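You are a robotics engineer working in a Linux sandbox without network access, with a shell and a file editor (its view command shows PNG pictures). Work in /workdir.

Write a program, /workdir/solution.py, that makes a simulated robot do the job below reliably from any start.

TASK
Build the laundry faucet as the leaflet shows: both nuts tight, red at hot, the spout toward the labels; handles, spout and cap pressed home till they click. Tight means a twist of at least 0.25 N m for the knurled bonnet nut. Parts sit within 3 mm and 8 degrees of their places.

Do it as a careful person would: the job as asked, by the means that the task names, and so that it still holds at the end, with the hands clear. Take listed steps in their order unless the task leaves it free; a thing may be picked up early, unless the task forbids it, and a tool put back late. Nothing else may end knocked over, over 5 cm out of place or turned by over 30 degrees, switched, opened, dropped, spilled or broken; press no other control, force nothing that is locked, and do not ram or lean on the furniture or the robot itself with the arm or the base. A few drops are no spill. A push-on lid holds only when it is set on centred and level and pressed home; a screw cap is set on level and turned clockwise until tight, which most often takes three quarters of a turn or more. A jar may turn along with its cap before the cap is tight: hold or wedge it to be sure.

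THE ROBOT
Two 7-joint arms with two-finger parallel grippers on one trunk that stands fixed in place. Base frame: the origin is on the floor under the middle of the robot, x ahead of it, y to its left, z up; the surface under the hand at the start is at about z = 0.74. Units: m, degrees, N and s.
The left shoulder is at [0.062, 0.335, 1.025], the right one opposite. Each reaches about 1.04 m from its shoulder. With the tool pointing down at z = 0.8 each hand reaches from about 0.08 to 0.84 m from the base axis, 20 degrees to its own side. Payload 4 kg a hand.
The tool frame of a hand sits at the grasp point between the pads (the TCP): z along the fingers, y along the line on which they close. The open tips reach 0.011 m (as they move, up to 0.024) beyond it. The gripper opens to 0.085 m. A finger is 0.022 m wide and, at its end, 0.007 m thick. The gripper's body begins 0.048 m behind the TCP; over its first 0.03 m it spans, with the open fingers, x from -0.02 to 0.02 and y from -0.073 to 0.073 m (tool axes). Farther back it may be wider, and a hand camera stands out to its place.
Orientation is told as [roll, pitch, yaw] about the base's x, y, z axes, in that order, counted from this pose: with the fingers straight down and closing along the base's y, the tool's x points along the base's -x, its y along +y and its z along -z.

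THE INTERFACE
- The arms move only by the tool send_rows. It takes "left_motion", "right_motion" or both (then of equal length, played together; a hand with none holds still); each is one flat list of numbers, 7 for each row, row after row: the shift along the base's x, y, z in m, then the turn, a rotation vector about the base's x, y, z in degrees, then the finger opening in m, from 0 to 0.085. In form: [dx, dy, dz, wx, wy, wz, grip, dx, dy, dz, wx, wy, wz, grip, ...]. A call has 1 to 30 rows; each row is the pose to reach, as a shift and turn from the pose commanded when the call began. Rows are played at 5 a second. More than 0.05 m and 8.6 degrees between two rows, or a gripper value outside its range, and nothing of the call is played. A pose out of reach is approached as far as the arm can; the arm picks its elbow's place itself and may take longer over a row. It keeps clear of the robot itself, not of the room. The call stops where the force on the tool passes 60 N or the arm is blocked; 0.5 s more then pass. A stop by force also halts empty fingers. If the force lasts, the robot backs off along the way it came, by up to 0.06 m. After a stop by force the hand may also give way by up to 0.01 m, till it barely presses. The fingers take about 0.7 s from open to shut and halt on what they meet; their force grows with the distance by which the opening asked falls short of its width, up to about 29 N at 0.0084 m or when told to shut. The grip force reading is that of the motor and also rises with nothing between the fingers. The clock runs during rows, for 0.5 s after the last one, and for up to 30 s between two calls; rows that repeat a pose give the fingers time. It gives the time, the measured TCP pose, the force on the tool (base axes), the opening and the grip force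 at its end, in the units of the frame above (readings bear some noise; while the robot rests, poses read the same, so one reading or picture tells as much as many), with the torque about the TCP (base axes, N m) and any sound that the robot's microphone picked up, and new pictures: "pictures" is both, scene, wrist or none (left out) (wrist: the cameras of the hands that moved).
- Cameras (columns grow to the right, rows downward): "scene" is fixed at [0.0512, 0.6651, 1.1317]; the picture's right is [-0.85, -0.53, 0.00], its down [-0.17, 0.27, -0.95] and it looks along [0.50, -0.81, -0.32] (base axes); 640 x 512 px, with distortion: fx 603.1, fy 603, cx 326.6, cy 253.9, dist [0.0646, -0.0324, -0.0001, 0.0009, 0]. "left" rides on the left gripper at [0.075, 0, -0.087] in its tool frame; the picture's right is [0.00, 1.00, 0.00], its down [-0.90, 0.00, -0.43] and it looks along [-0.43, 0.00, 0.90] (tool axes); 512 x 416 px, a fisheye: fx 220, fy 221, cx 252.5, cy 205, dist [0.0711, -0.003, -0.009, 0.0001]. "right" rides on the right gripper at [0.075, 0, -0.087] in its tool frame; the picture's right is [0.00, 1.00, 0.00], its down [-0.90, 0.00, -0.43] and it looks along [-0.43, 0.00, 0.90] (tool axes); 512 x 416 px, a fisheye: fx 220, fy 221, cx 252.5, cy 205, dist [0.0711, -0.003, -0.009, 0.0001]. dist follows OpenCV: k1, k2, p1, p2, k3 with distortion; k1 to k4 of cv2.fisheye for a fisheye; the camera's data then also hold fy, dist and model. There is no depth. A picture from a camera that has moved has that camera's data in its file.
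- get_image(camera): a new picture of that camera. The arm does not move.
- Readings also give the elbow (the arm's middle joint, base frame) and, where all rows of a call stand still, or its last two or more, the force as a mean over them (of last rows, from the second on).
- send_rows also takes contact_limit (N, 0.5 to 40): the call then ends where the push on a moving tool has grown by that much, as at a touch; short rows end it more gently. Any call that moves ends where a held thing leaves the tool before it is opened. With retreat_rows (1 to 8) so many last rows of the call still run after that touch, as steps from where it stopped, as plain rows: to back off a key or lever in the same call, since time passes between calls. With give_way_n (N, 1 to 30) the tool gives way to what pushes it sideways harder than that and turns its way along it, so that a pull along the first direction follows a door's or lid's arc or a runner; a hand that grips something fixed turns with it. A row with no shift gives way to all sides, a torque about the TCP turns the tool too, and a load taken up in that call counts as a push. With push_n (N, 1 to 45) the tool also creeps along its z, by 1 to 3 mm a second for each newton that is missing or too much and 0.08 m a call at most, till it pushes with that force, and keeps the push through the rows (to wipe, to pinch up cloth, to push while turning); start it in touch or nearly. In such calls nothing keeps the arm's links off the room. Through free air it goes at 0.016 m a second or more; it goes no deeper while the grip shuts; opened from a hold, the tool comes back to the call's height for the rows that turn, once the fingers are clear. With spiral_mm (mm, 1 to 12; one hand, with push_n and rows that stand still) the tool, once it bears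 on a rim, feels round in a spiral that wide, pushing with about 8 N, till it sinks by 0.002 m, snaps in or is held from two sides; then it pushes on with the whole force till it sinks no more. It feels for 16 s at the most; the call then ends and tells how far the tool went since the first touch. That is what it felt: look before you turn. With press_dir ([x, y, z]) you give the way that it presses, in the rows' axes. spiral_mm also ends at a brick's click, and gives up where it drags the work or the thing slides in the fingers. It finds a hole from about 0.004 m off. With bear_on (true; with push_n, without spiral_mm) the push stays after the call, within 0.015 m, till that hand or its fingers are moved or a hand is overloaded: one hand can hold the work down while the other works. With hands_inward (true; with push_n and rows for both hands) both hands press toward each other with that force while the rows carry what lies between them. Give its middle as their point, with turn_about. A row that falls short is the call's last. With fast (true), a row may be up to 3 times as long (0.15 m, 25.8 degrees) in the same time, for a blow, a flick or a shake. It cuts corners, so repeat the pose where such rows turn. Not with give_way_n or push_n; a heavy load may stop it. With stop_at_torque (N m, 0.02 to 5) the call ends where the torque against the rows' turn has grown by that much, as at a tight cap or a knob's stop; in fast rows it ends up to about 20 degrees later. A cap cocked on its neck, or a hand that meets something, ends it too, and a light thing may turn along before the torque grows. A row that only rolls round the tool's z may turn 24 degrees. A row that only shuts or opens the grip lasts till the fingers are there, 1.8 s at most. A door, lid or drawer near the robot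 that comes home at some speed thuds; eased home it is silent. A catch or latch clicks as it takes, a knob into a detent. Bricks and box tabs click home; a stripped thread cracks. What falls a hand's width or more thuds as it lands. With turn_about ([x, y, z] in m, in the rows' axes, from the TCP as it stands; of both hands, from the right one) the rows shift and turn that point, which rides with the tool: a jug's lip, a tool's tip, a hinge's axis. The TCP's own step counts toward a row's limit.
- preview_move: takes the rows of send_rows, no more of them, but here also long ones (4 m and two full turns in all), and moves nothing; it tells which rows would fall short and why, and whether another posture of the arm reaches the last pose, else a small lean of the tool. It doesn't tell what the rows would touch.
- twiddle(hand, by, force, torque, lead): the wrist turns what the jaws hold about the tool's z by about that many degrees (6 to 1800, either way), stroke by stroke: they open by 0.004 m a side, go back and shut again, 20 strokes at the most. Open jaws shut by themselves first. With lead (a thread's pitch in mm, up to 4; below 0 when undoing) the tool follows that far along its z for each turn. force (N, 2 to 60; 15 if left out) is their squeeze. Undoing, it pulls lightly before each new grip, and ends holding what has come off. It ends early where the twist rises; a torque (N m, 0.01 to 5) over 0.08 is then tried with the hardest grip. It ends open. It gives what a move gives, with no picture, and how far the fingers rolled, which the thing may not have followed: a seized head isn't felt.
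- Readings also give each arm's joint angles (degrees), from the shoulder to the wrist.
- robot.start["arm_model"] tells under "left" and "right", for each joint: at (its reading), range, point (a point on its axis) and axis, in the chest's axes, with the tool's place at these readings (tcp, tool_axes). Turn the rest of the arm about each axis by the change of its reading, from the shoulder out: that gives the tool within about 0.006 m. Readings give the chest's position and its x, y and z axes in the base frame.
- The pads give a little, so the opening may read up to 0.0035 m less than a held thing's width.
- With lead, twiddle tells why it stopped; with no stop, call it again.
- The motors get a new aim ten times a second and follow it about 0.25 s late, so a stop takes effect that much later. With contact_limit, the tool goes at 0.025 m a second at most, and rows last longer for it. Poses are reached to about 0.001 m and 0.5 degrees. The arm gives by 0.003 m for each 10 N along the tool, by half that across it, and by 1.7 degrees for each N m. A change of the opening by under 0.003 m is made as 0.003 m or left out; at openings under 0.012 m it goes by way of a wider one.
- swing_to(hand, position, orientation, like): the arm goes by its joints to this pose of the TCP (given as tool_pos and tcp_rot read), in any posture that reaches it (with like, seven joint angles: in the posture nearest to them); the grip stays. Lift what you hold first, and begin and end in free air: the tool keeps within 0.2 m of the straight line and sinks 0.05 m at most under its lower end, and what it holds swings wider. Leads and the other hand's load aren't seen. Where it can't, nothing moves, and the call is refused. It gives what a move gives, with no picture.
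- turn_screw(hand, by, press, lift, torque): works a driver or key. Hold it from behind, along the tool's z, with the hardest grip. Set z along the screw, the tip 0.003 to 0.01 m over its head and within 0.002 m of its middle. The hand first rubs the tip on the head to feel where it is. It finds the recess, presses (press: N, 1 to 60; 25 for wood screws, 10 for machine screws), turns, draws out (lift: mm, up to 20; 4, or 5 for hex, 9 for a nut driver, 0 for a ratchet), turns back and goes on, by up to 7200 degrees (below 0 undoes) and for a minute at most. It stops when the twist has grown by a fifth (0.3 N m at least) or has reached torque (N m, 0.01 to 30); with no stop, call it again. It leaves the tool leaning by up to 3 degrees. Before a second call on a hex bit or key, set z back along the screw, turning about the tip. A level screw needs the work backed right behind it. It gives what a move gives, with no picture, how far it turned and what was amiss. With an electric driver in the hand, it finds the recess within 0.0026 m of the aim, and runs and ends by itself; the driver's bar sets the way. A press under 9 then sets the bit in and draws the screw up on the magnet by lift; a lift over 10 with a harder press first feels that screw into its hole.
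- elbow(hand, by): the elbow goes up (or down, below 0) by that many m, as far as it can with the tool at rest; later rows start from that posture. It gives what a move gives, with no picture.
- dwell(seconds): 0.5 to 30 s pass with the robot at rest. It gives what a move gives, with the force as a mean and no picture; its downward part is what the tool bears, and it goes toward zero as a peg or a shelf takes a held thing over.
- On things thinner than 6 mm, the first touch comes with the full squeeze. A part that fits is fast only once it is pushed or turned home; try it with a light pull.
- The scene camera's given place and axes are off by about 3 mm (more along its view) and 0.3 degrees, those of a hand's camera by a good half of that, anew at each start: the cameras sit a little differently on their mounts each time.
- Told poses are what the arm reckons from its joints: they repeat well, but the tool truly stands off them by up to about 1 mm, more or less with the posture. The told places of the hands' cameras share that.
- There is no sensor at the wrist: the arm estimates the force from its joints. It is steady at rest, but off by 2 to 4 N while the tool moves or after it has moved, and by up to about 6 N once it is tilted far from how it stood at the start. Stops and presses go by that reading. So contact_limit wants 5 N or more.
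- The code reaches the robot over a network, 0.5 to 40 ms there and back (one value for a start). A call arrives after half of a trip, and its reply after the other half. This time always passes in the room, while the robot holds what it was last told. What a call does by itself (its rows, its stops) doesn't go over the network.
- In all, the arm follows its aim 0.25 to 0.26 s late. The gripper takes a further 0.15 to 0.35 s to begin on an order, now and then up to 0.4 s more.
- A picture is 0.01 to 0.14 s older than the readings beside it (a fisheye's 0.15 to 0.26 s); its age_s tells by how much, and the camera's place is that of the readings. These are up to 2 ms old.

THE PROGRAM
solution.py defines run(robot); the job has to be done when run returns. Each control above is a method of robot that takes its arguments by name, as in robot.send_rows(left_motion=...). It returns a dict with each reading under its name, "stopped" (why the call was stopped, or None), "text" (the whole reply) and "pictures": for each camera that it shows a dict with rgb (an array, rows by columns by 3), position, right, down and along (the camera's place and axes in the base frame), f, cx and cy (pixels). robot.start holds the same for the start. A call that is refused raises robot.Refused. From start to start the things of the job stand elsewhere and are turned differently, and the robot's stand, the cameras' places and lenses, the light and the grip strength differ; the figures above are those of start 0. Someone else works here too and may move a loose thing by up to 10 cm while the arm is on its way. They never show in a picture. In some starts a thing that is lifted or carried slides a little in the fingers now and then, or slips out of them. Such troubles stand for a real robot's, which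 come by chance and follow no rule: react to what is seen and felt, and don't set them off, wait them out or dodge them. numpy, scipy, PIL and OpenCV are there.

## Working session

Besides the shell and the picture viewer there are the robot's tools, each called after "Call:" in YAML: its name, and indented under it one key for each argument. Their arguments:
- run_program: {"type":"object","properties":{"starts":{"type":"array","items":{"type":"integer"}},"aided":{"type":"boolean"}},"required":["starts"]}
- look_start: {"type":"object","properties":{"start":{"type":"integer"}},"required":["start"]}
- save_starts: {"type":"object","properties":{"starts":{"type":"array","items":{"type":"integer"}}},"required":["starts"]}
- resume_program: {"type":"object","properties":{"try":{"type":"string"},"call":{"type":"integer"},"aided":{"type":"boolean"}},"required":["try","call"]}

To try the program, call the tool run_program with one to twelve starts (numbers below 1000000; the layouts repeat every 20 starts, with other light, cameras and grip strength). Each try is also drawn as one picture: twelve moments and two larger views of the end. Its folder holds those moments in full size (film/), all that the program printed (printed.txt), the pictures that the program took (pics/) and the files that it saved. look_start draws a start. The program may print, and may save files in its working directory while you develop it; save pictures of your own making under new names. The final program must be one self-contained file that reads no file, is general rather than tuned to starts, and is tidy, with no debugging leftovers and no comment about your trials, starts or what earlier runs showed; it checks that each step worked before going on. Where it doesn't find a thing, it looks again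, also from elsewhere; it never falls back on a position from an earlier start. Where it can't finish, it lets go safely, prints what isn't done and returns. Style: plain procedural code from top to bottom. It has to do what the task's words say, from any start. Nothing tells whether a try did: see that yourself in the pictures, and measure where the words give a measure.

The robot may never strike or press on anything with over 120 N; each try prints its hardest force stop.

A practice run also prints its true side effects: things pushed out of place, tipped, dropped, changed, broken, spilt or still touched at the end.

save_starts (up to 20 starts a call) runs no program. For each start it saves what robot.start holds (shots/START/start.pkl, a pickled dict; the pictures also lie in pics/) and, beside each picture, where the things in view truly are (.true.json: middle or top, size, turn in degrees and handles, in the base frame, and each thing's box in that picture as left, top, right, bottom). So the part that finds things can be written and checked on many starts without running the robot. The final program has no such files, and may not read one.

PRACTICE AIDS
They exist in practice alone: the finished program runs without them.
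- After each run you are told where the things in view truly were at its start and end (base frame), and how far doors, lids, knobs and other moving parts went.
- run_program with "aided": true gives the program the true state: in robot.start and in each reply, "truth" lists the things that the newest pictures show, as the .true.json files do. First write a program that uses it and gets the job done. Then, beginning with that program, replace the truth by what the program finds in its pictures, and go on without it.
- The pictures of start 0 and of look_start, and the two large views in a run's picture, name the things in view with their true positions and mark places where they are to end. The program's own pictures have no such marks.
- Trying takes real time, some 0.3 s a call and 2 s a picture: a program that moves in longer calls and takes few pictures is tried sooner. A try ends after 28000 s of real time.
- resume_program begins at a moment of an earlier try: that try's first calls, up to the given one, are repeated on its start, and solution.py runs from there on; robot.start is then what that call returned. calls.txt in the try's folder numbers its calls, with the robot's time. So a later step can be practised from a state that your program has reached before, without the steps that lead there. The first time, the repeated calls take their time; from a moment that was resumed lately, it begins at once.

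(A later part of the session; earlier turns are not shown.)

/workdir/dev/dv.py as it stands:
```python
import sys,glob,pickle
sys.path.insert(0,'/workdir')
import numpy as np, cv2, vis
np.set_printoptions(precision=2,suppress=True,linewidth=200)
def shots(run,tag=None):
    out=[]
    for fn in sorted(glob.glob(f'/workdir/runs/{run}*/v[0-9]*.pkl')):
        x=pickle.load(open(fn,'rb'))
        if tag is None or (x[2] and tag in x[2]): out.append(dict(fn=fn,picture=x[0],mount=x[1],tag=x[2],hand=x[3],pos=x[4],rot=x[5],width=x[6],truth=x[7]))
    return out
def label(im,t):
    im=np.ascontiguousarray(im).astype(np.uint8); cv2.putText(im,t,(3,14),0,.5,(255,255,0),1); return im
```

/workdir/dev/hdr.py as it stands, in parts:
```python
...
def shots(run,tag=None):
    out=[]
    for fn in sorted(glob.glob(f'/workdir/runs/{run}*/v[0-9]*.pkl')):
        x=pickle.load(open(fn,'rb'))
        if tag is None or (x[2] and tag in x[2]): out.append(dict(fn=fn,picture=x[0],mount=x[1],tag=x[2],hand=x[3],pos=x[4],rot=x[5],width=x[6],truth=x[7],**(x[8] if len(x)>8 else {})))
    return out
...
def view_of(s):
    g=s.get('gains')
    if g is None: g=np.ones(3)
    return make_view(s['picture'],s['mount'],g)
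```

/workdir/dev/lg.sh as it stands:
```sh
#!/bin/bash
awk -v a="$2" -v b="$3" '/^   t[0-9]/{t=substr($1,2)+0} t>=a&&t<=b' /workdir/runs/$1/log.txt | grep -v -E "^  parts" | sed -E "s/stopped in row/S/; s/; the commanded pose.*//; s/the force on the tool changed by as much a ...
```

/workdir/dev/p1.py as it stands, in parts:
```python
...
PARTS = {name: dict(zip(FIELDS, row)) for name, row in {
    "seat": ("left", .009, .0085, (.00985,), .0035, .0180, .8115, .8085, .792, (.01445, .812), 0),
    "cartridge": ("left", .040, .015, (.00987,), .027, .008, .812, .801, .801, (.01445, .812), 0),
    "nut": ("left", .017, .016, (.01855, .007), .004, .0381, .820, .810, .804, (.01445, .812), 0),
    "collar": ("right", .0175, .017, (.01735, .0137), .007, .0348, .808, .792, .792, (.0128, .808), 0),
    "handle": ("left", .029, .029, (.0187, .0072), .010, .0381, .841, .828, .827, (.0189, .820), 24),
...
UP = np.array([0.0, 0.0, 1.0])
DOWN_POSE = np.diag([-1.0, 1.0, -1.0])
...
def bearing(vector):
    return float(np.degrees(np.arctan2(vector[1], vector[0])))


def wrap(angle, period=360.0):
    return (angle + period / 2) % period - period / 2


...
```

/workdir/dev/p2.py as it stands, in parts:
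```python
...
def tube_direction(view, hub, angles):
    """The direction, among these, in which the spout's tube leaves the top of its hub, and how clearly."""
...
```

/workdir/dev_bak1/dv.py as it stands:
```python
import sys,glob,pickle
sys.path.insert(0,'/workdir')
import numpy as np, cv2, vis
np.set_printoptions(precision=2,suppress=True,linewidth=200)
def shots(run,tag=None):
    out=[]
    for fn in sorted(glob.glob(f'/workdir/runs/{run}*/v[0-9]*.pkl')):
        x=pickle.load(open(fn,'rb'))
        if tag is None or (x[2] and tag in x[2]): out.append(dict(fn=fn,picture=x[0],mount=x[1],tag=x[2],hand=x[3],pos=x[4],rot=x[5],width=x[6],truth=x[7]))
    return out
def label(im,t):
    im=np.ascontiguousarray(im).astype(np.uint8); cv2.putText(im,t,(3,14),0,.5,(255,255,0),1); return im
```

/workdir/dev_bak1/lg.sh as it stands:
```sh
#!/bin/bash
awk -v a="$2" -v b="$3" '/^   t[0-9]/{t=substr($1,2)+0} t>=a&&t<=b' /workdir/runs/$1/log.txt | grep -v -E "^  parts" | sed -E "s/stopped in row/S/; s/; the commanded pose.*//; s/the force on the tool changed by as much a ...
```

```bash
cd /workdir; grep -n "STEP spout" runs/015_start109/log.txt; awk '/STEP spout/{f=1} f' runs/015_start109/log.txt | grep -v -E "^  parts" | sed -E "s/stopped in row/S/; s/; the commanded pose.*//; s/the force on the tool changed by as much as was asked/TOUCH/; s/\([a-z]+ hand\): //; s/'contact_limit'/CL/; s/  +/ /g" | cut -c1-200 | sed -n 20,80p
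```

```text
488:STEP spout middle 0
 body [ 0.461 0.0098 -8.518 ] True 0.84
 mark [ 0.79 -0.19] 0.66 0.76
 t693.7 r [461.6 10. 980. ] e [ 0.4 0.2 -0.3] [-0.2, -0.2, 171.4] F [1.6, -0.8, -2.5] w 0.024 37.8 
 t695.0 r [461.4 9.7 923.6] e [ 0.2 -0.1 0. ] [0.1, 0.0, 171.4] F [-0.2, 1.0, -0.8] w 0.024 37.6 
 shot 93 spout above
 above 0.55 [0.461 0.0098 0.808 ]
 t699.0 r [461.4 10. 890.2] e [ 0.2 0.2 10.2] [0.1, 0.0, 171.4] F [0.3, 1.2, -1.6] w 0.024 37.9 {CL: 6.0} S 17 TOUCH
 FOOT spout 0.7961 True
 t701.9 r [460.9 10. 886.3] e [-0.3 0.2 19.1] [0.0, 0.4, 171.5] F [-1.8, 0.5, 1.5] w 0.024 37.9 {CL: 28} heard: snap S 12 TOUCH
 t703.2 r [461. 10.1 886.4] e [-0.2 0.3 0.1] [0.0, 0.1, 171.5] F [0.7, 0.5, 1.5] w 0.0445 0.1 
 t704.0 r [461.5 10. 910.8] e [ 0.3 0.2 -0.2] [0.0, 0.2, 171.5] F [1.4, 0.0, -0.4] w 0.0445 0.1 
 t704.7 r [461. 10. 921.9] e [-0.2 0.2 -0.1] [0.0, 0.2, 171.5] F [-0.8, 1.9, 0.5] w 0.0445 0.1 
 t706.0 r [386.7 21.1 922. ] e [-0.1 0.2 0. ] [0.0, 0.2, 171.5] F [1.4, 0.3, 0.6] w 0.0445 0.1 
 shot 94 spout check
 body [ 0.4609 0.01 -8.6554] True 0.96
 check spout [-0.1 0.2] 0.03 1.0 True
 t707.3 r [386.8 21.1 921.9] e [ 0.1 -0.2 -0.1] [0.0, 0.1, 171.5] F [1.3, 0.3, 1.0] w 0.0445 0.0 
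 shot 95 spout direction
 body [ 0.4608 0.0102 -8.6878] True 0.97
 direction -3.0
 t708.6 r [386.9 21.1 922. ] e [ 0.2 -0.5 0. ] [0.0, 0.1, 171.5] F [1.4, 0.1, 0.8] w 0.0445 0.1 
 shot 96 spout direction
 body [ 0.4609 0.0103 -8.6839] True 0.95
 t709.7 r [460.8 10.9 921.7] e [-0.1 0.6 -0.3] [0.2, -0.3, 168.5] F [0.7, 0.9, 0.7] w 0.0445 0.1 
 t710.6 r [461. 10. 913.9] e [ 0.1 -0.3 -0.1] [0.2, -0.1, 168.5] F [0.6, 0.5, -0.8] w 0.0445 0.1 
 t712.6 r [461.1 9.9 886.6] e [ 0.2 -0.3 -0.4] [0.2, 0.0, 168.5] F [0.0, 1.4, 1.2] w 0.0445 0.0 {CL: 8} 
 t714.2 r [461.1 10.2 886.8] e [ 0.2 -0. -0.2] [0.2, 0.0, 168.5] F [-0.2, 1.8, 1.2] w 0.024 38.4 
 t715.3 r [461.2 10.2 886.8] e [ 0.3 -0. -0.2] [0.2, 0.0, 170.7] F [0.2, 0.1, 0.4] w 0.024 38.0 
 t716.5 r [461.2 10.2 886.8] e [ 0.3 -0. -0.2] [0.2, 0.0, 171.2] F [0.2, -0.2, 0.5] w 0.0445 0.2 
 t717.4 r [460.8 10. 922. ] e [-0.1 -0.2 0. ] [0.1, 0.0, 171.2] F [2.6, 0.4, -0.2] w 0.0445 0.1 
 t718.7 r [386.4 21.4 921.5] e [-0.3 -0.2 -0.5] [0.2, 0.0, 171.2] F [1.5, 1.1, 0.5] w 0.0445 0.1 
 shot 97 spout direction
 body [ 0.4611 0.0103 -8.5904] True 0.96
 direction -3.0
 t720.0 r [386.5 21.3 921.3] e [-0.4 -0.2 -0.7] [0.2, 0.0, 171.2] F [1.8, 1.0, 0.5] w 0.0445 0.0 
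 shot 98 spout direction
 body [ 0.4609 0.0102 -8.5922] True 0.95
 t721.1 r [461.3 10. 921.4] e [ 0.4 -0.2 -0.6] [-0.2, -0.3, 168.3] F [1.0, 1.1, 0.7] w 0.0445 0.1 
 t722.0 r [461.2 10. 914.5] e [ 0.3 -0.2 0.5] [-0.2, -0.1, 168.3] F [0.9, 1.0, 0.0] w 0.0445 0.0 
 t724.0 r [461. 10. 886.] e [ 0.1 -0.2 -1. ] [-0.2, -0.2, 168.3] F [2.4, 0.4, 0.1] w 0.0445 0.1 {CL: 8} 
 t725.3 r [461. 10.2 887.4] e [0.1 0. 0.4] [0.2, 0.1, 168.3] F [0.4, -0.5, 3.1] w 0.024 38.0 
 t726.5 r [461.2 10.2 887.4] e [0.3 0. 0.4] [0.2, 0.2, 171.0] F [1.0, 1.3, 1.7] w 0.024 37.1 
 t727.8 r [461.2 10.2 887.4] e [0.3 0. 0.4] [0.2, 0.2, 171.5] F [1.0, 1.6, 1.5] w 0.0445 0.1 
 t728.7 r [460.4 10.1 921.9] e [-0.5 -0.1 -0.1] [0.1, 0.2, 171.5] F [0.5, 0.4, -1.0] w 0.0445 0.1 
 t730.1 r [386.5 21.4 922. ] e [-0.2 -0. 0. ] [0.2, 0.2, 171.5] F [0.7, 1.3, 0.4] w 0.0445 0.0 
 shot 99 spout direction
 body [ 0.4607 0.0101 -8.7269] True 0.92
 direction -3.0
 t731.4 r [386.7 21.3 921.9] e [ 0.1 -0.2 -0.1] [0.2, 0.2, 171.5] F [0.8, 1.4, 0.4] w 0.0445 0.0 
 shot 100 spout direction
 body [ 0.4608 0.0103 -8.7411] True 0.93
 t732.6 r [461.2 9.5 922.1] e [ 0.4 -0.8 0.1] [-0.1, -0.1, 168.2] F [-0.1, 1.3, -0.7] w 0.0445 0.0 
 t733.5 r [460.5 10.3 913.5] e [-0.3 0. -0.5] [-0.1, -0.1, 168.3] F [-0.1, 0.3, -0.3] w 0.0445 0.1 
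 t735.4 r [460.8 10.6 886.4] e [ 0.1 0.3 -0.6] [-0.1, -0.1, 168.2] F [1.5, 1.4, -0.9] w 0.0445 0.0 {CL: 8} 
 t736.8 r [460.5 10.2 886.9] e [-0.2 -0.1 -0.1] [0.0, -0.1, 168.2] F [1.0, 1.3, -0.4] w 0.024 38.1 
 t737.9 r [460.5 10.2 886.9] e [-0.2 -0.1 -0.1] [0.0, -0.1, 170.8] F [0.9, 0.1, -1.0] w 0.024 37.8 
 t739.0 r [460.5 10.2 886.9] e [-0.2 -0.1 -0.1] [0.0, -0.1, 171.3] F [1.4, 0.3, -0.8] w 0.0445 0.0 
 t740.0 r [460.6 10. 921.8] e [-0.1 -0.3 -0.2] [0.0, -0.1, 171.3] F [1.2, 0.1, -0.8] w 0.0445 0.2 
 t741.3 r [386.5 21.3 922.7] e [-0.2 -0.4 0.7] [0.0, -0.1, 171.3] F [1.3, 0.6, 0.8] w 0.0445 0.1 
 shot 101 spout direction
 body [ 0.461 0.0102 -8.7491] True 0.92
```

View /workdir/start0/pics/000_scene.png

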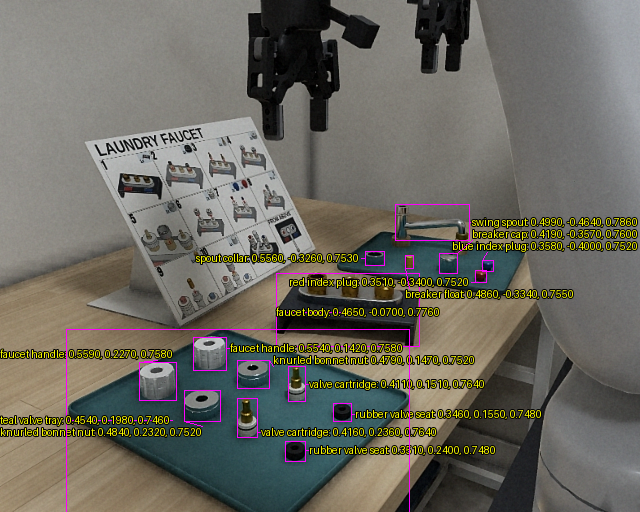

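```bash
cd /workdir; cat dev/hdr.py; ls runs | tr '\n' ' '; grep -h "direction [-0-9]" runs/01[3-5]*/log.txt | awk '{print $2}' | tr '\n' ' '; cat dev/slides.py
```

```text
import sys,time; sys.path.insert(0,'/workdir/dev')
from dv import *
def note(*a): 
    if globals().get('V'): print(*a)
exec(open('/workdir/dev/p1.py').read()); exec(open('/workdir/dev/p2.py').read())
TN={'rubber valve seat':'seat','valve cartridge':'cartridge','knurled bonnet nut':'nut','faucet handle':'handle','red index plug':'red plug','blue index plug':'blue plug','breaker float':'float','breaker cap':'cap','spout collar':'collar','swing spout':'spout'}
exec(open('/workdir/dev/p3.py').read().split('import pickle')[0])
def shots(run,tag=None):
    out=[]
    for fn in sorted(glob.glob(f'/workdir/runs/{run}*/v[0-9]*.pkl')):
        x=pickle.load(open(fn,'rb'))
        if tag is None or (x[2] and tag in x[2]): out.append(dict(fn=fn,picture=x[0],mount=x[1],tag=x[2],hand=x[3],pos=x[4],rot=x[5],width=x[6],truth=x[7],**(x[8] if len(x)>8 else {})))
    return out
NT={v:k for k,v in TN.items()}
def view_of(s):
    g=s.get('gains')
    if g is None: g=np.ones(3)
    return make_view(s['picture'],s['mount'],g)
002_start0 003_start0 004_start0 005_start0 006_start0 007_start0 007_start12 007_start2 007_start7 008_start21 008_start23 008_start24 008_start25 008_start26 008_start28 008_start29 008_start30 008_start31 008_start33 008_start36 008_start39 009_start41 009_start42 009_start47 009_start52 010_start60 010_start63 010_start64 010_start65 010_start66 010_start68 010_start69 010_start70 010_start71 010_start73 010_start74 010_start75 011_start8 012_start68 012_start75 012_start76 012_start77 013_start78 013_start79 013_start88 013_start96 014_start100 014_start101 014_start102 014_start103 014_start104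 014_start105 014_start106 014_start107 014_start108 014_start116 014_start98 014_start99 015_start102 015_start108 015_start109 015_start110 015_start111 015_start112 015_start113 015_start114 015_start115 015_start117 015_start128 015_start136 0.0 0.0 0.0 -1.0 0.5 0.0 0.5 -0.5 0.0 2.5 0.0 0.0 -3.0 -3.0 -3.0 -3.0 -1.0 -1.0 -0.5 2.5 -0.5 -0.5 -1.0 -2.0 2.0 exec(open('/workdir/dev/hdr.py').read())
for d in sorted(glob.glob('/workdir/runs/'+sys.argv[1]+'*')):
  run=d.split('/')[-1]; out=[]
  for s in shots(run+'/../'+run if 0 else run):
    if not s['fn'].startswith(d+'/') or not s.get('held') or not s['truth']: continue
    h=s['held']; ax=Rotation.from_euler('xyz',s['rot'],degrees=True).as_matrix()@DOWN_POSE
    foot=s['pos']+ax@h['offset']
    T=[t for t in s['truth'] if t['name']==NT[h['name']]]
    if not T: continue
    def f(t): return at(t.get('handles',[t['centre']])[0],t['foot_top_z'][0])
    t=min(T,key=lambda t:np.linalg.norm(f(t)-foot)); e=ax.T@(f(t)-foot)*1e3
    if len(sys.argv)>2 or np.abs(e).max()>1.9 or t['tilt']>1: out.append(f"{s['fn'][-7:-4]} {s['tag']} {np.round(e,1)} tilt {t['tilt']}")
  print(run,' | '.join(out))
```

```bash
cd /workdir; cat > dev/t_dir.py <<'E'
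exec(open('/workdir/dev/hdr.py').read())
for d in sorted(glob.glob('/workdir/runs/01[45]*')):
  run=d.split('/')[-1]; out=[]
  for s in shots(run,'spout'):
    if not s['fn'].startswith(d+'/') or not s['truth']: continue
    T=[t for t in s['truth'] if t['name']=='swing spout']; B=[t for t in s['truth'] if t['name']=='faucet body']
    if not T: continue
    t=T[0]
    if s['tag'] in('spout aim','spout above','spout lifted') and s.get('held'):
        h=s['held']; ax=Rotation.from_euler('xyz',s['rot'],degrees=True).as_matrix()@DOWN_POSE
        foot=s['pos']+ax@h['offset']; yaw=bearing(ax[:,1])-90
        exp=yaw+h['tube']
        m,c=tube_direction(view_of(s),foot+PARTS['spout']['level']*UP,exp+np.arange(-30,30.1,.5))
        out.append(f"{s['tag'][6:]} m-exp {m-exp:.1f} c{c:.2f} true-exp {wrap(t['yaw']-90-exp):.1f}" if 'yaw' in t else str(t))
    elif s['tag']=='spout direction' and B:
        out.append(f"final {wrap(t.get('yaw',0)-B[0].get('yaw',0)):.1f}")
  print(run,' | '.join(out)[:400])
E
python3 dev/t_dir.py
```

```text
014_start100 lifted m-exp 0.5 c0.49 true-exp 0.7 | aim m-exp 0.5 c0.45 true-exp 0.8 | above m-exp 0.0 c0.46 true-exp 0.8 | final 1.0
014_start101 lifted m-exp 1.0 c0.33 true-exp -0.0 | aim m-exp 0.5 c0.34 true-exp -0.2 | above m-exp 0.0 c0.37 true-exp 0.2 | final 0.0
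014_start102 
014_start103 lifted m-exp -0.5 c0.49 true-exp -0.4 | aim m-exp 0.0 c0.41 true-exp -1.0 | above m-exp 0.0 c0.35 true-exp -0.4 | final 0.0
014_start104 lifted m-exp 0.0 c0.47 true-exp -0.6 | aim m-exp 0.0 c0.45 true-exp -0.8 | above m-exp -0.5 c0.38 true-exp 0.1 | final 0.0
014_start105 lifted m-exp -0.5 c0.57 true-exp -0.8 | aim m-exp -1.0 c0.49 true-exp -0.5 | above m-exp -0.5 c0.42 true-exp -0.5 | final -1.0
014_start106 lifted m-exp 0.0 c0.40 true-exp -0.1 | aim m-exp -2.0 c0.21 true-exp 0.1 | above m-exp 1.0 c0.32 true-exp -0.3 | final -1.0
014_start107 lifted m-exp 1.0 c0.48 true-exp 1.1 | aim m-exp -1.0 c0.33 true-exp 0.3 | above m-exp 0.0 c0.42 true-exp 0.7 | final 0.0
014_start108 
014_start116 lifted m-exp -0.5 c0.48 true-exp -0.5 | aim m-exp 0.5 c0.38 true-exp -0.3 | above m-exp 0.0 c0.34 true-exp -1.2 | final -1.0
014_start98 lifted m-exp 0.0 c0.45 true-exp -0.1 | aim m-exp -1.0 c0.60 true-exp -0.4 | above m-exp -1.0 c0.49 true-exp -0.3 | final 0.0
014_start99 lifted m-exp 0.5 c0.54 true-exp 0.5 | aim m-exp 2.5 c0.39 true-exp -0.5 | above m-exp 1.0 c0.28 true-exp 0.5 | final 2.0
015_start102 lifted m-exp 0.0 c0.48 true-exp -0.8 | aim m-exp -0.5 c0.25 true-exp -0.5 | above m-exp -0.5 c0.27 true-exp -0.5 | final 0.0
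015_start108 lifted m-exp 0.5 c0.55 true-exp -0.5 | aim m-exp -0.5 c0.42 true-exp 0.1 | above m-exp 0.0 c0.48 true-exp 0.0 | final 0.0
015_start109 lifted m-exp 0.0 c0.47 true-exp -0.3 | aim m-exp -3.5 c0.33 true-exp -2.3 | above m-exp -2.5 c0.46 true-exp -2.4 | final -2.0 | final -2.0 | final -2.0 | final -2.0 | final -2.0 | final -2.0 | final -2.0 | final -2.0
015_start110 lifted m-exp 0.0 c0.56 true-exp -1.1 | aim m-exp -0.5 c0.41 true-exp -0.9 | above m-exp -1.0 c0.41 true-exp -0.9 | final -1.0
015_start111 lifted m-exp 0.5 c0.51 true-exp 0.3 | aim m-exp 23.0 c0.61 true-exp 0.3 | above m-exp 0.0 c0.44 true-exp 0.4 | final 0.0
015_start112 lifted m-exp -0.5 c0.47 true-exp -1.0 | aim m-exp -0.5 c0.59 true-exp -0.2 | above m-exp -0.5 c0.56 true-exp -0.8 | final -1.0
015_start113 lifted m-exp -0.5 c0.44 true-exp -0.9 | aim m-exp -1.0 c0.31 true-exp -0.3 | above m-exp -0.5 c0.28 true-exp -0.3 | final 2.0
015_start114 lifted m-exp 0.0 c0.47 true-exp 0.2 | aim m-exp -22.5 c0.42 true-exp 0.5 | above m-exp 0.5 c0.27 true-exp -0.1 | final -1.0
015_start115 lifted m-exp 0.5 c0.44 true-exp -0.2 | aim m-exp 22.5 c0.50 true-exp 0.1 | above m-exp 0.0 c0.45 true-exp 0.2 | final 0.0
015_start117 lifted m-exp -0.5 c0.49 true-exp -0.6 | aim m-exp 0.0 c0.50 true-exp -1.2 | above m-exp -0.5 c0.44 true-exp -0.3 | final -1.0
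015_start128 lifted m-exp -0.5 c0.49 true-exp 0.2 | aim m-exp -3.5 c0.38 true-exp -1.6 | above m-exp -3.0 c0.42 true-exp -2.1 | final -2.0
015_start136 lifted m-exp 0.5 c0.50 true-exp 0.6 | aim m-exp 2.0 c0.42 true-exp 1.4 | above m-exp 2.0 c0.41 true-exp 1.5 | final 1.0
```

```bash
cd /workdir; grep -H "left the tool" runs/*/log.txt | cut -c1-330; ls runs/015_start109 | grep -v pkl; cat runs/015_start109/printed.txt
```

```text
runs/009_start52/log.txt:   t92.8 l [481.2 381.6 771.7] e [-0.1  0.1  0.1] [0.0, -0.2, 89.9] F [0.2, 2.0, 0.5] w 0.0196 1.6  stopped in row 1 (left hand): the held thing left the tool; the commanded pose is now the measured one
runs/010_start73/log.txt:   t56.8 l [476.5 224.1 771.1] e [-0.2 -0.3 -0.5] [0.0, 0.0, 90.0] F [-0.5, -0.7, 0.5] w 0.0267 0.0  stopped in row 1 (left hand): the held thing left the tool; the commanded pose is now the measured one
runs/013_start88/log.txt:   t886.8 l [625.7 355.8 889.2] e [-0.4 -0.  -0.5] [-0.2, -0.1, 90.1] F [0.4, 0.5, -0.3] w 0.0259 0.0  stopped in row 4 (left hand): the held thing left the tool; the commanded pose is now the measured one
runs/014_start102/log.txt:   t639.6 l [595.1  55.8 890.5] e [0.3 0.2 0.8] [0.0, -0.1, -23.8] F [0.4, -2.2, -1.3] w 0.026 1.1  stopped in row 2 (left hand): the held thing left the tool; the commanded pose is now the measured one
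runs/014_start105/log.txt:   t165.2 l [456.7 293.6 889.7] e [ 0.   0.3 -0. ] [0.1, 0.0, 90.0] F [0.5, -0.6, -0.9] w 0.0 17.6  heard: thud stopped in row 4 (left hand): the held thing left the tool; the commanded pose is now the measured one
calls.txt
film
film.png
log.txt
pics
printed.txt
solution.py
Not done: spout (middle), float (middle), cap (middle)
```

```bash
cd /workdir; echo ---88; dev/lg.sh 013_start88 880 900 | head -24; echo ---102; dev/lg.sh 014_start102 628 660 | head -40; echo ---105; dev/lg.sh 014_start105 158 185 | head -30
```

```text
---88
 t882.1 l [626. 355.6 787.8] e [-0.1 -0.3 -0.7] [0.1, -0.1, 90.1] F [1.4, -0.4, 0.1] w 0.0572 0.0 
 t883.6 l [626.3 355.6 770.2] e [ 0.2 -0.2 -0.5] [0.1, -0.1, 90.2] F [-0.9, -0.7, -0.3] w 0.0572 0.0 {CL: 8} 
 t885.4 l [626.1 355.6 770.1] e [ 0. -0.2 -0.6] [0.1, -0.1, 90.1] F [-1.0, -0.5, -0.2] w 0.0367 40.8 
 shot 72 nut lifted
 t886.8 l [625.7 355.8 889.2] e [-0.4 -0. -0.5] [-0.2, -0.1, 90.1] F [0.4, 0.5, -0.3] w 0.0259 0.0 S 4 the held thing left the tool
 t888.0 l [625.8 355.8 889.4] e [0.1 0. 0.2] [-0.2, -0.1, 90.1] F [0.6, 0.3, -0.3] w 0.0572 0.0 
 t888.9 l [625.9 356.1 947.2] e [0.2 0.3 0.2] [0.0, 0.0, 90.1] F [-0.6, 1.3, -2.3] w 0.0572 0.0 
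 t891.2 l [ 399.9 339.6 1030.4] e [0. 0. 0.] [0.0, -0.1, 90.0] F [1.5, -1.8, -0.6] w 0.0572 0.0 home 
---102
 t637.0 l [594.8 55.6 843.6] e [0. 0. 0.] [-0.2, 0.2, -23.7] F [0.5, -1.7, 0.2] w 0.0547 0.0 twiddle fingers rolled: -720.0 strokes: 5
 t638.2 l [594.7 55.5 843.7] e [-0.1 -0.1 0.1] [0.1, 0.0, -23.7] F [0.6, -1.0, -0.4] w 0.0369 43.4 
 t639.6 l [595.1 55.8 890.5] e [0.3 0.2 0.8] [0.0, -0.1, -23.8] F [0.4, -2.2, -1.3] w 0.026 1.1 S 2 the held thing left the tool
 t640.8 l [595.1 55.7 890.5] e [ 0. -0.1 0. ] [0.0, -0.1, -23.8] F [0.2, -2.1, -1.3] w 0.0576 0.1 
STEP nut cold 1
 t644.5 l [595.1 93.5 941.1] e [ 0. -37.3 -48.9] [0.1, 0.0, -146.9] F [-0.7, -1.2, 0.4] w 0.0576 0.0 
 t648.6 l [595. 130.9 988.9] e [-0.1 0.1 -1.1] [-0.1, -0.1, 90.0] F [0.5, -1.9, 0.5] w 0.0576 0.0 
 shot 53 nut survey
 t650.6 l [642.4 332.6 887. ] e [ 0.2 -0.6 -0. ] [-0.1, 0.1, 90.0] F [1.1, -0.3, 1.2] w 0.0576 0.0 
 t651.9 l [642.1 333.2 859.6] e [-0.1 0. -0.4] [-0.1, -0.1, 90.1] F [2.8, -1.2, 0.8] w 0.0576 0.1 
 shot 54 nut close
 measure nut [0.6411 0.2508 0.76 ] d [-1.1 -7.4] dr 1.73 share 0.76 False
 t652.9 l [641.9 333.1 886.8] e [-0.2 -0.1 -0.2] [-0.1, 0.0, 90.1] F [1.5, -0.2, 0.9] w 0.0576 0.0 
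 t653.8 l [646.5 415.7 886.4] e [-0.7 -0.7 -0.6] [0.0, 0.2, 90.0] F [-1.0, -1.1, 0.9] w 0.0576 0.0 
 t655.1 l [647.3 416.4 859.4] e [ 0.1 0. -0.6] [-0.1, -0.1, 90.1] F [1.5, 0.3, 1.3] w 0.0576 0.1 
 shot 55 nut close
 measure nut [0.6468 0.3359 0.76 ] d [-0.4 -5.5] dr 1.8 share 0.77 False
 t656.0 l [647.3 416. 887.1] e [ 0.1 -0.4 0.1] [-0.1, -0.1, 90.1] F [-0.5, 0.8, -0.2] w 0.0576 0.1 
 t657.5 l [592.7 378.7 990.2] e [ 0.1 -0.3 0.2] [-0.1, -0.1, 90.1] F [1.0, -1.1, -1.3] w 0.0576 0.0 
 shot 56 nut survey
 t659.8 l [593. 158.8 989.5] e [ 0.4 -0.2 -0.5] [0.0, 0.1, 89.8] F [0.5, -0.9, 2.5] w 0.0576 0.0 
 shot 57 nut survey
---105
 t158.1 l [456.5 368.5 886.2] e [ 0. 0. -0.8] [-0.2, 0.0, 90.0] F [-0.3, -0.1, 1.2] w 0.0568 0.1 
 t159.1 l [456.8 293. 886.8] e [ 0.1 -0.3 -0.2] [-0.1, -0.2, 90.0] F [-0.6, 1.0, -0.6] w 0.0568 0.0 
 t160.6 l [456.7 293.1 788.3] e [ 0. -0.2 -0.2] [0.1, 0.0, 90.0] F [-1.1, 0.5, -1.1] w 0.0568 0.1 
 shot 38 nut hover
 hover nut [-0. -0.7] 18.88 0.97
 t162.1 l [457.2 293.1 770.7] e [ 0.5 -0.2 -0. ] [0.1, 0.0, 90.0] F [-0.1, -0.5, -0.3] w 0.0568 0.0 {CL: 8} 
 t163.7 l [457.2 293.1 770.6] e [ 0.5 -0.2 -0.1] [0.1, 0.0, 90.0] F [-0.3, -0.2, -0.4] w 0.0376 22.9 
 shot 39 nut lifted
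 t165.2 l [456.7 293.6 889.7] e [ 0. 0.3 -0. ] [0.1, 0.0, 90.0] F [0.5, -0.6, -0.9] w 0.0 17.6 heard: thud S 4 the held thing left the tool
 t166.4 l [456.8 293.6 889.6] e [ 0.1 0. -0.1] [0.1, 0.0, 90.0] F [0.5, -0.6, -0.9] w 0.0576 0.0 
STEP nut hot 1
 t167.9 l [456.7 368.5 990.1] e [ 0. -0.1 0.1] [0.1, 0.0, 90.0] F [-0.5, -0.3, -1.5] w 0.0572 0.1 
 shot 40 nut survey
 t169.3 l [464.2 364.6 887.1] e [-0.1 -0.3 0.1] [0.0, 0.0, 90.0] F [-0.8, 0.8, 0.3] w 0.0572 0.1 
 t170.6 l [464.5 364.9 859.5] e [ 0.2 0. -0.5] [-0.1, 0.0, 90.0] F [-0.6, -0.7, 0.0] w 0.0572 0.1 
 shot 41 nut close
 measure nut [0.464 0.2891 0.76 ] d [-0.3 -0.8] dr -0.0 share 0.71 True
 t171.5 l [464.6 365.3 887.3] e [0.3 0.4 0.3] [-0.1, 0.0, 90.0] F [-0.2, 0.4, -0.8] w 0.0572 0.0 
 t172.5 l [463.7 288.8 886.5] e [-0.3 -0.3 -0.5] [0.0, -0.1, 90.0] F [-1.1, -0.2, 0.2] w 0.0572 0.0 
 t174.1 l [464.4 288.9 788.6] e [ 0.4 -0.2 0.1] [-0.1, 0.0, 90.0] F [-1.4, -1.0, 0.1] w 0.0576 0.0 
 shot 42 nut hover
 hover nut [ 0.3 -0.4] 18.75 0.96
 t175.6 l [464.4 289.1 770.7] e [ 0.3 0. -0. ] [-0.1, 0.0, 90.0] F [0.6, -0.4, -1.0] w 0.0572 0.0 {CL: 8} 
 t176.9 l [464.1 289.2 770.6] e [ 0. 0.1 -0.1] [0.0, -0.1, 90.0] F [0.5, -0.5, -0.7] w 0.0372 22.8 
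 shot 43 nut lifted
 t178.2 l [463.9 289.2 890.5] e [-0.2 0.1 0.8] [0.0, 0.0, 90.0] F [-0.3, 0.3, -1.6] w 0.0372 22.9 
 t180.1 l [490.1 74. 889.4] e [ 0.2 0.2 -0.3] [-0.1, 0.2, 63.0] F [0.8, -0.4, -0.8] w 0.0372 23.0 
 shot 44 nut aim
 body [ 0.4789 0.0526 62.7739] 0.88
 mark [ 0.17 -0.27] -0.04 0.91
```

```bash
cd /workdir; python3 dev/slides.py 014 | cut -c1-600; python3 dev/slides.py 015 | cut -c1-600; grep -H "thud" runs/*/log.txt | cut -c1-200
```

```text
014_start100 013 seat lifted [ 0.1 -0.2 -1. ] tilt 3 | 020 seat lifted [ 0.1 -0.4 -1. ] tilt 2 | 021 seat aim [ 0.1 -0.  -0.8] tilt 2 | 022 seat above [ 0.3  0.  -0.8] tilt 2 | 052 collar lifted [ 0.1  3.  -0. ] tilt 0 | 071 red plug lifted [-0.4  2.8 -0. ] tilt 0 | 078 blue plug lifted [-1.3  2.8  0. ] tilt 1 | 085 spout lifted [-0.2 -2.1  0. ] tilt 0 | 087 spout above [ 2.5 -0.5 -0.1] tilt 0 | 092 float lifted [-0.6  2.3  0. ] tilt 1 | 098 cap lifted [-0.6  2.9 -0. ] tilt 0
014_start101 025 seat lifted [ 0.4 -0.4 -1. ] tilt 3 | 026 seat aim [ 0.4  0.6 -0.8] tilt 3 | 027 seat above [ 0.   0.  -0.6] tilt 3
014_start102 016 seat lifted [-0.7  0.6  0. ] tilt 3 | 017 seat aim [-0.6 -0.2  0.3] tilt 3 | 018 seat above [-1.1 -0.1  0.4] tilt 3
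014_start103 016 seat lifted [ 0.1 -0.6 -1. ] tilt 3 | 017 seat aim [-0.9  0.1 -1.2] tilt 3 | 018 seat above [-0.4 -0.4 -0.6] tilt 2 | 023 seat lifted [-0.1 -0.6 -0. ] tilt 2 | 024 seat aim [-0.  -0.6 -0.9] tilt 3 | 025 seat above [-0.2 -0.3 -0.8] tilt 3
014_start104 020 seat lifted [ 0.2  0.  -1. ] tilt 3 | 021 seat aim [-0.1  0.6 -0.8] tilt 3 | 022 seat above [ 0.6  0.  -0.3] tilt 3
014_start105 013 seat lifted [ 0.6  0.5 -0. ] tilt 3 | 014 seat aim [ 0.3  0.6 -0.3] tilt 2 | 015 seat above [-0.2  0.2  0.1] tilt 3 | 020 seat lifted [0.1 0.3 0. ] tilt 2 | 021 seat aim [ 0.3 -0.2 -2.4] tilt 1
014_start106 013 seat lifted [ 0.7  0.  -1. ] tilt 3 | 014 seat aim [-0.   0.6 -0.7] tilt 3 | 020 seat lifted [ 0.8 -0.   0. ] tilt 2 | 021 seat aim [0.5 0.5 0.1] tilt 2 | 022 seat above [-0.7  0.5  0.1] tilt 2
014_start107 023 seat lifted [ 1.8 -0.3 -1. ] tilt 2 | 024 seat aim [-1.4  1.  -0.3] tilt 3 | 025 seat above [-0.9  0.9 -1.1] tilt 2 | 048 nut lifted [ 2.5 -0.5  0. ] tilt 0 | 061 handle lifted [ 2.6 -0.   0. ] tilt 0 | 068 handle lifted [ 2.6 -0.1  0. ] tilt 0
014_start108 021 seat lifted [ 0.8 -0.  -0. ] tilt 3 | 022 seat aim [-1.3  0.7 -0.5] tilt 2 | 023 seat above [-1.3  0.2 -0.4] tilt 2 | 074 nut aim [-2.1  1.  -0. ] tilt 0
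014_start116 014 seat lifted [ 1.9  0.9 -1. ] tilt 2 | 015 seat aim [ 1.5  1.2 -0.8] tilt 2 | 016 seat above [ 1.2  1.2 -0.5] tilt 2 | 021 seat lifted [1.6 0.9 0. ] tilt 2 | 022 seat aim [ 0.9  1.3 -0.1] tilt 2 | 023 seat above [ 1.   1.1 -0.6] tilt 2 | 028 cartridge lifted [ 2.   1.2 -0. ] tilt 0
014_start98 013 seat lifted [-0.7 -0.4  0. ] tilt 2 | 014 seat aim [-1.   0.5 -0.2] tilt 2 | 015 seat above [-1.3 -0.5 -0.8] tilt 2 | 020 seat lifted [-1.2  0.4  0. ] tilt 3 | 021 seat aim [-0.9 -0.  -0.6] tilt 2 | 022 seat above [-0.9 -0.4  0. ] tilt 2
014_start99 013 seat lifted [0.4 1.  0. ] tilt 2 | 014 seat aim [0.  0.3 0.2] tilt 2 | 015 seat above [0.3 1.  0.3] tilt 3
015_start102 014 seat lifted [-0.7  0.6  0. ] tilt 2 | 015 seat aim [-0.1  0.6 -0.5] tilt 3 | 016 seat above [-0.  -0.1 -0.1] tilt 2
015_start108 017 seat lifted [0.3 0.2 0. ] tilt 2 | 018 seat aim [-2.   1.  -0.3] tilt 2 | 019 seat above [-1.9  1.1  0.2] tilt 2 | 027 seat lifted [-0.1 -0.3 -0. ] tilt 2 | 028 seat aim [-1.8  0.3  0.1] tilt 2 | 029 seat above [-1.4  0.9 -0.3] tilt 2
015_start109 013 seat lifted [-0.1  0.3 -1. ] tilt 2 | 014 seat aim [-1.2  0.3 -0.2] tilt 3 | 015 seat above [-0.3  0.3 -0.5] tilt 3 | 020 seat lifted [-0.3 -0.1 -0. ] tilt 2 | 021 seat aim [-0.4 -0.1  0. ] tilt 2 | 022 seat above [-1.1 -0.  -0.2] tilt 2 | 092 spout aim [0.9 0.3 4.1] tilt 2 | 093 spout above [ 0.7 -0.6  3.5] tilt 1
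015_start110 013 seat lifted [ 0.5 -0.3 -0. ] tilt 2 | 020 seat lifted [ 0.6 -0.  -0. ] tilt 2 | 021 seat aim [-0.3  0.4 -0.4] tilt 2 | 022 seat above [-0.3  0.2 -0.1] tilt 2
015_start111 023 seat lifted [-0.8  0.3  0. ] tilt 3 | 024 seat aim [-0.9 -0.7  0.3] tilt 3 | 025 seat above [-0.6 -0.2  0.6] tilt 3 | 058 nut aim [-2.   0.1 -0. ] tilt 0
015_start112 015 seat lifted [ 0.7  0.6 -0. ] tilt 3 | 016 seat aim [0.5 0.5 0.1] tilt 3 | 017 seat above [ 0.5  0.  -0.3] tilt 3 | 022 seat lifted [ 0.8 -0.6 -1. ] tilt 2 | 023 seat aim [ 0.  -0.1 -0.3] tilt 2 | 024 seat above [-0.2 -0.2 -0. ] tilt 2 | 093 spout lifted [2.2 0.7 0. ] tilt 0
015_start113 015 seat lifted [ 0.8  0.3 -1. ] tilt 3 | 016 seat aim [ 0.7 -0.3 -1.2] tilt 3 | 017 seat above [ 0.6 -0.3 -1. ] tilt 3
015_start114 020 seat lifted [0.3 0.3 0. ] tilt 2 | 021 seat aim [ 0.4  0.8 -0.1] tilt 2 | 022 seat above [-0.7  0.3 -0.1] tilt 2
015_start115 016 seat lifted [-0.8  0.7  0. ] tilt 3 | 017 seat aim [-1.1 -0.6  0.1] tilt 2 | 018 seat above [-1.  -0.4 -0.2] tilt 3 | 023 seat lifted [-1.2 -0.4 -0. ] tilt 3 | 024 seat aim [-0.5 -0.2  0.1] tilt 3 | 025 seat above [-1.  -0.3 -0.1] tilt 3
015_start117 013 seat lifted [ 0.8 -0.3 -0. ] tilt 3 | 014 seat aim [ 0.9  1.  -0.8] tilt 3 | 015 seat above [ 1.2 -0.1 -0.2] tilt 3 | 020 seat lifted [ 1.  -1.4 -1. ] tilt 2 | 021 seat aim [ 0.7  1.  -0.9] tilt 3 | 022 seat above [ 1.2  0.  -1.4] tilt 3 | 078 red plug aim [0.1 0.9 2.5] tilt 0 | 079 red plug above [-0.   0.4  2.7] tilt 0
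015_start128 017 seat lifted [ 0.7 -0.4  0. ] tilt 2 | 018 seat aim [-1.8  0.8 -0.5] tilt 2 | 019 seat above [-0.9  0.5 -0.5] tilt 2 | 065 collar aim [ 2.2  0.5 -0.2] tilt 0 | 100 spout aim [1.3 0.5 5.9] tilt 1 | 101 spout above [0.8 0.6 5.5] tilt 1 | 113 cap aim [ 2.5  0.6 -0.4] tilt 0 | 114 cap above [ 2.4  0.2 -0.2] tilt 0
015_start136 015 seat lifted [-0.9 -0.3 -1. ] tilt 2 | 016 seat aim [-0.1 -0.1 -0.4] tilt 2 | 017 seat above [-0.3  0.5 -0.8] tilt 2 | 094 spout aim [0.6 0.6 6.2] tilt 1 | 095 spout above [0.8 0.  5.9] tilt 1
runs/014_start105/log.txt:   t165.2 l [456.7 293.6 889.7] e [ 0.   0.3 -0. ] [0.1, 0.0, 90.0] F [0.5, -0.6, -0.9] w 0.0 17.6  heard: thud stopped in row 4 (left hand): the held thing left the tool; th
```

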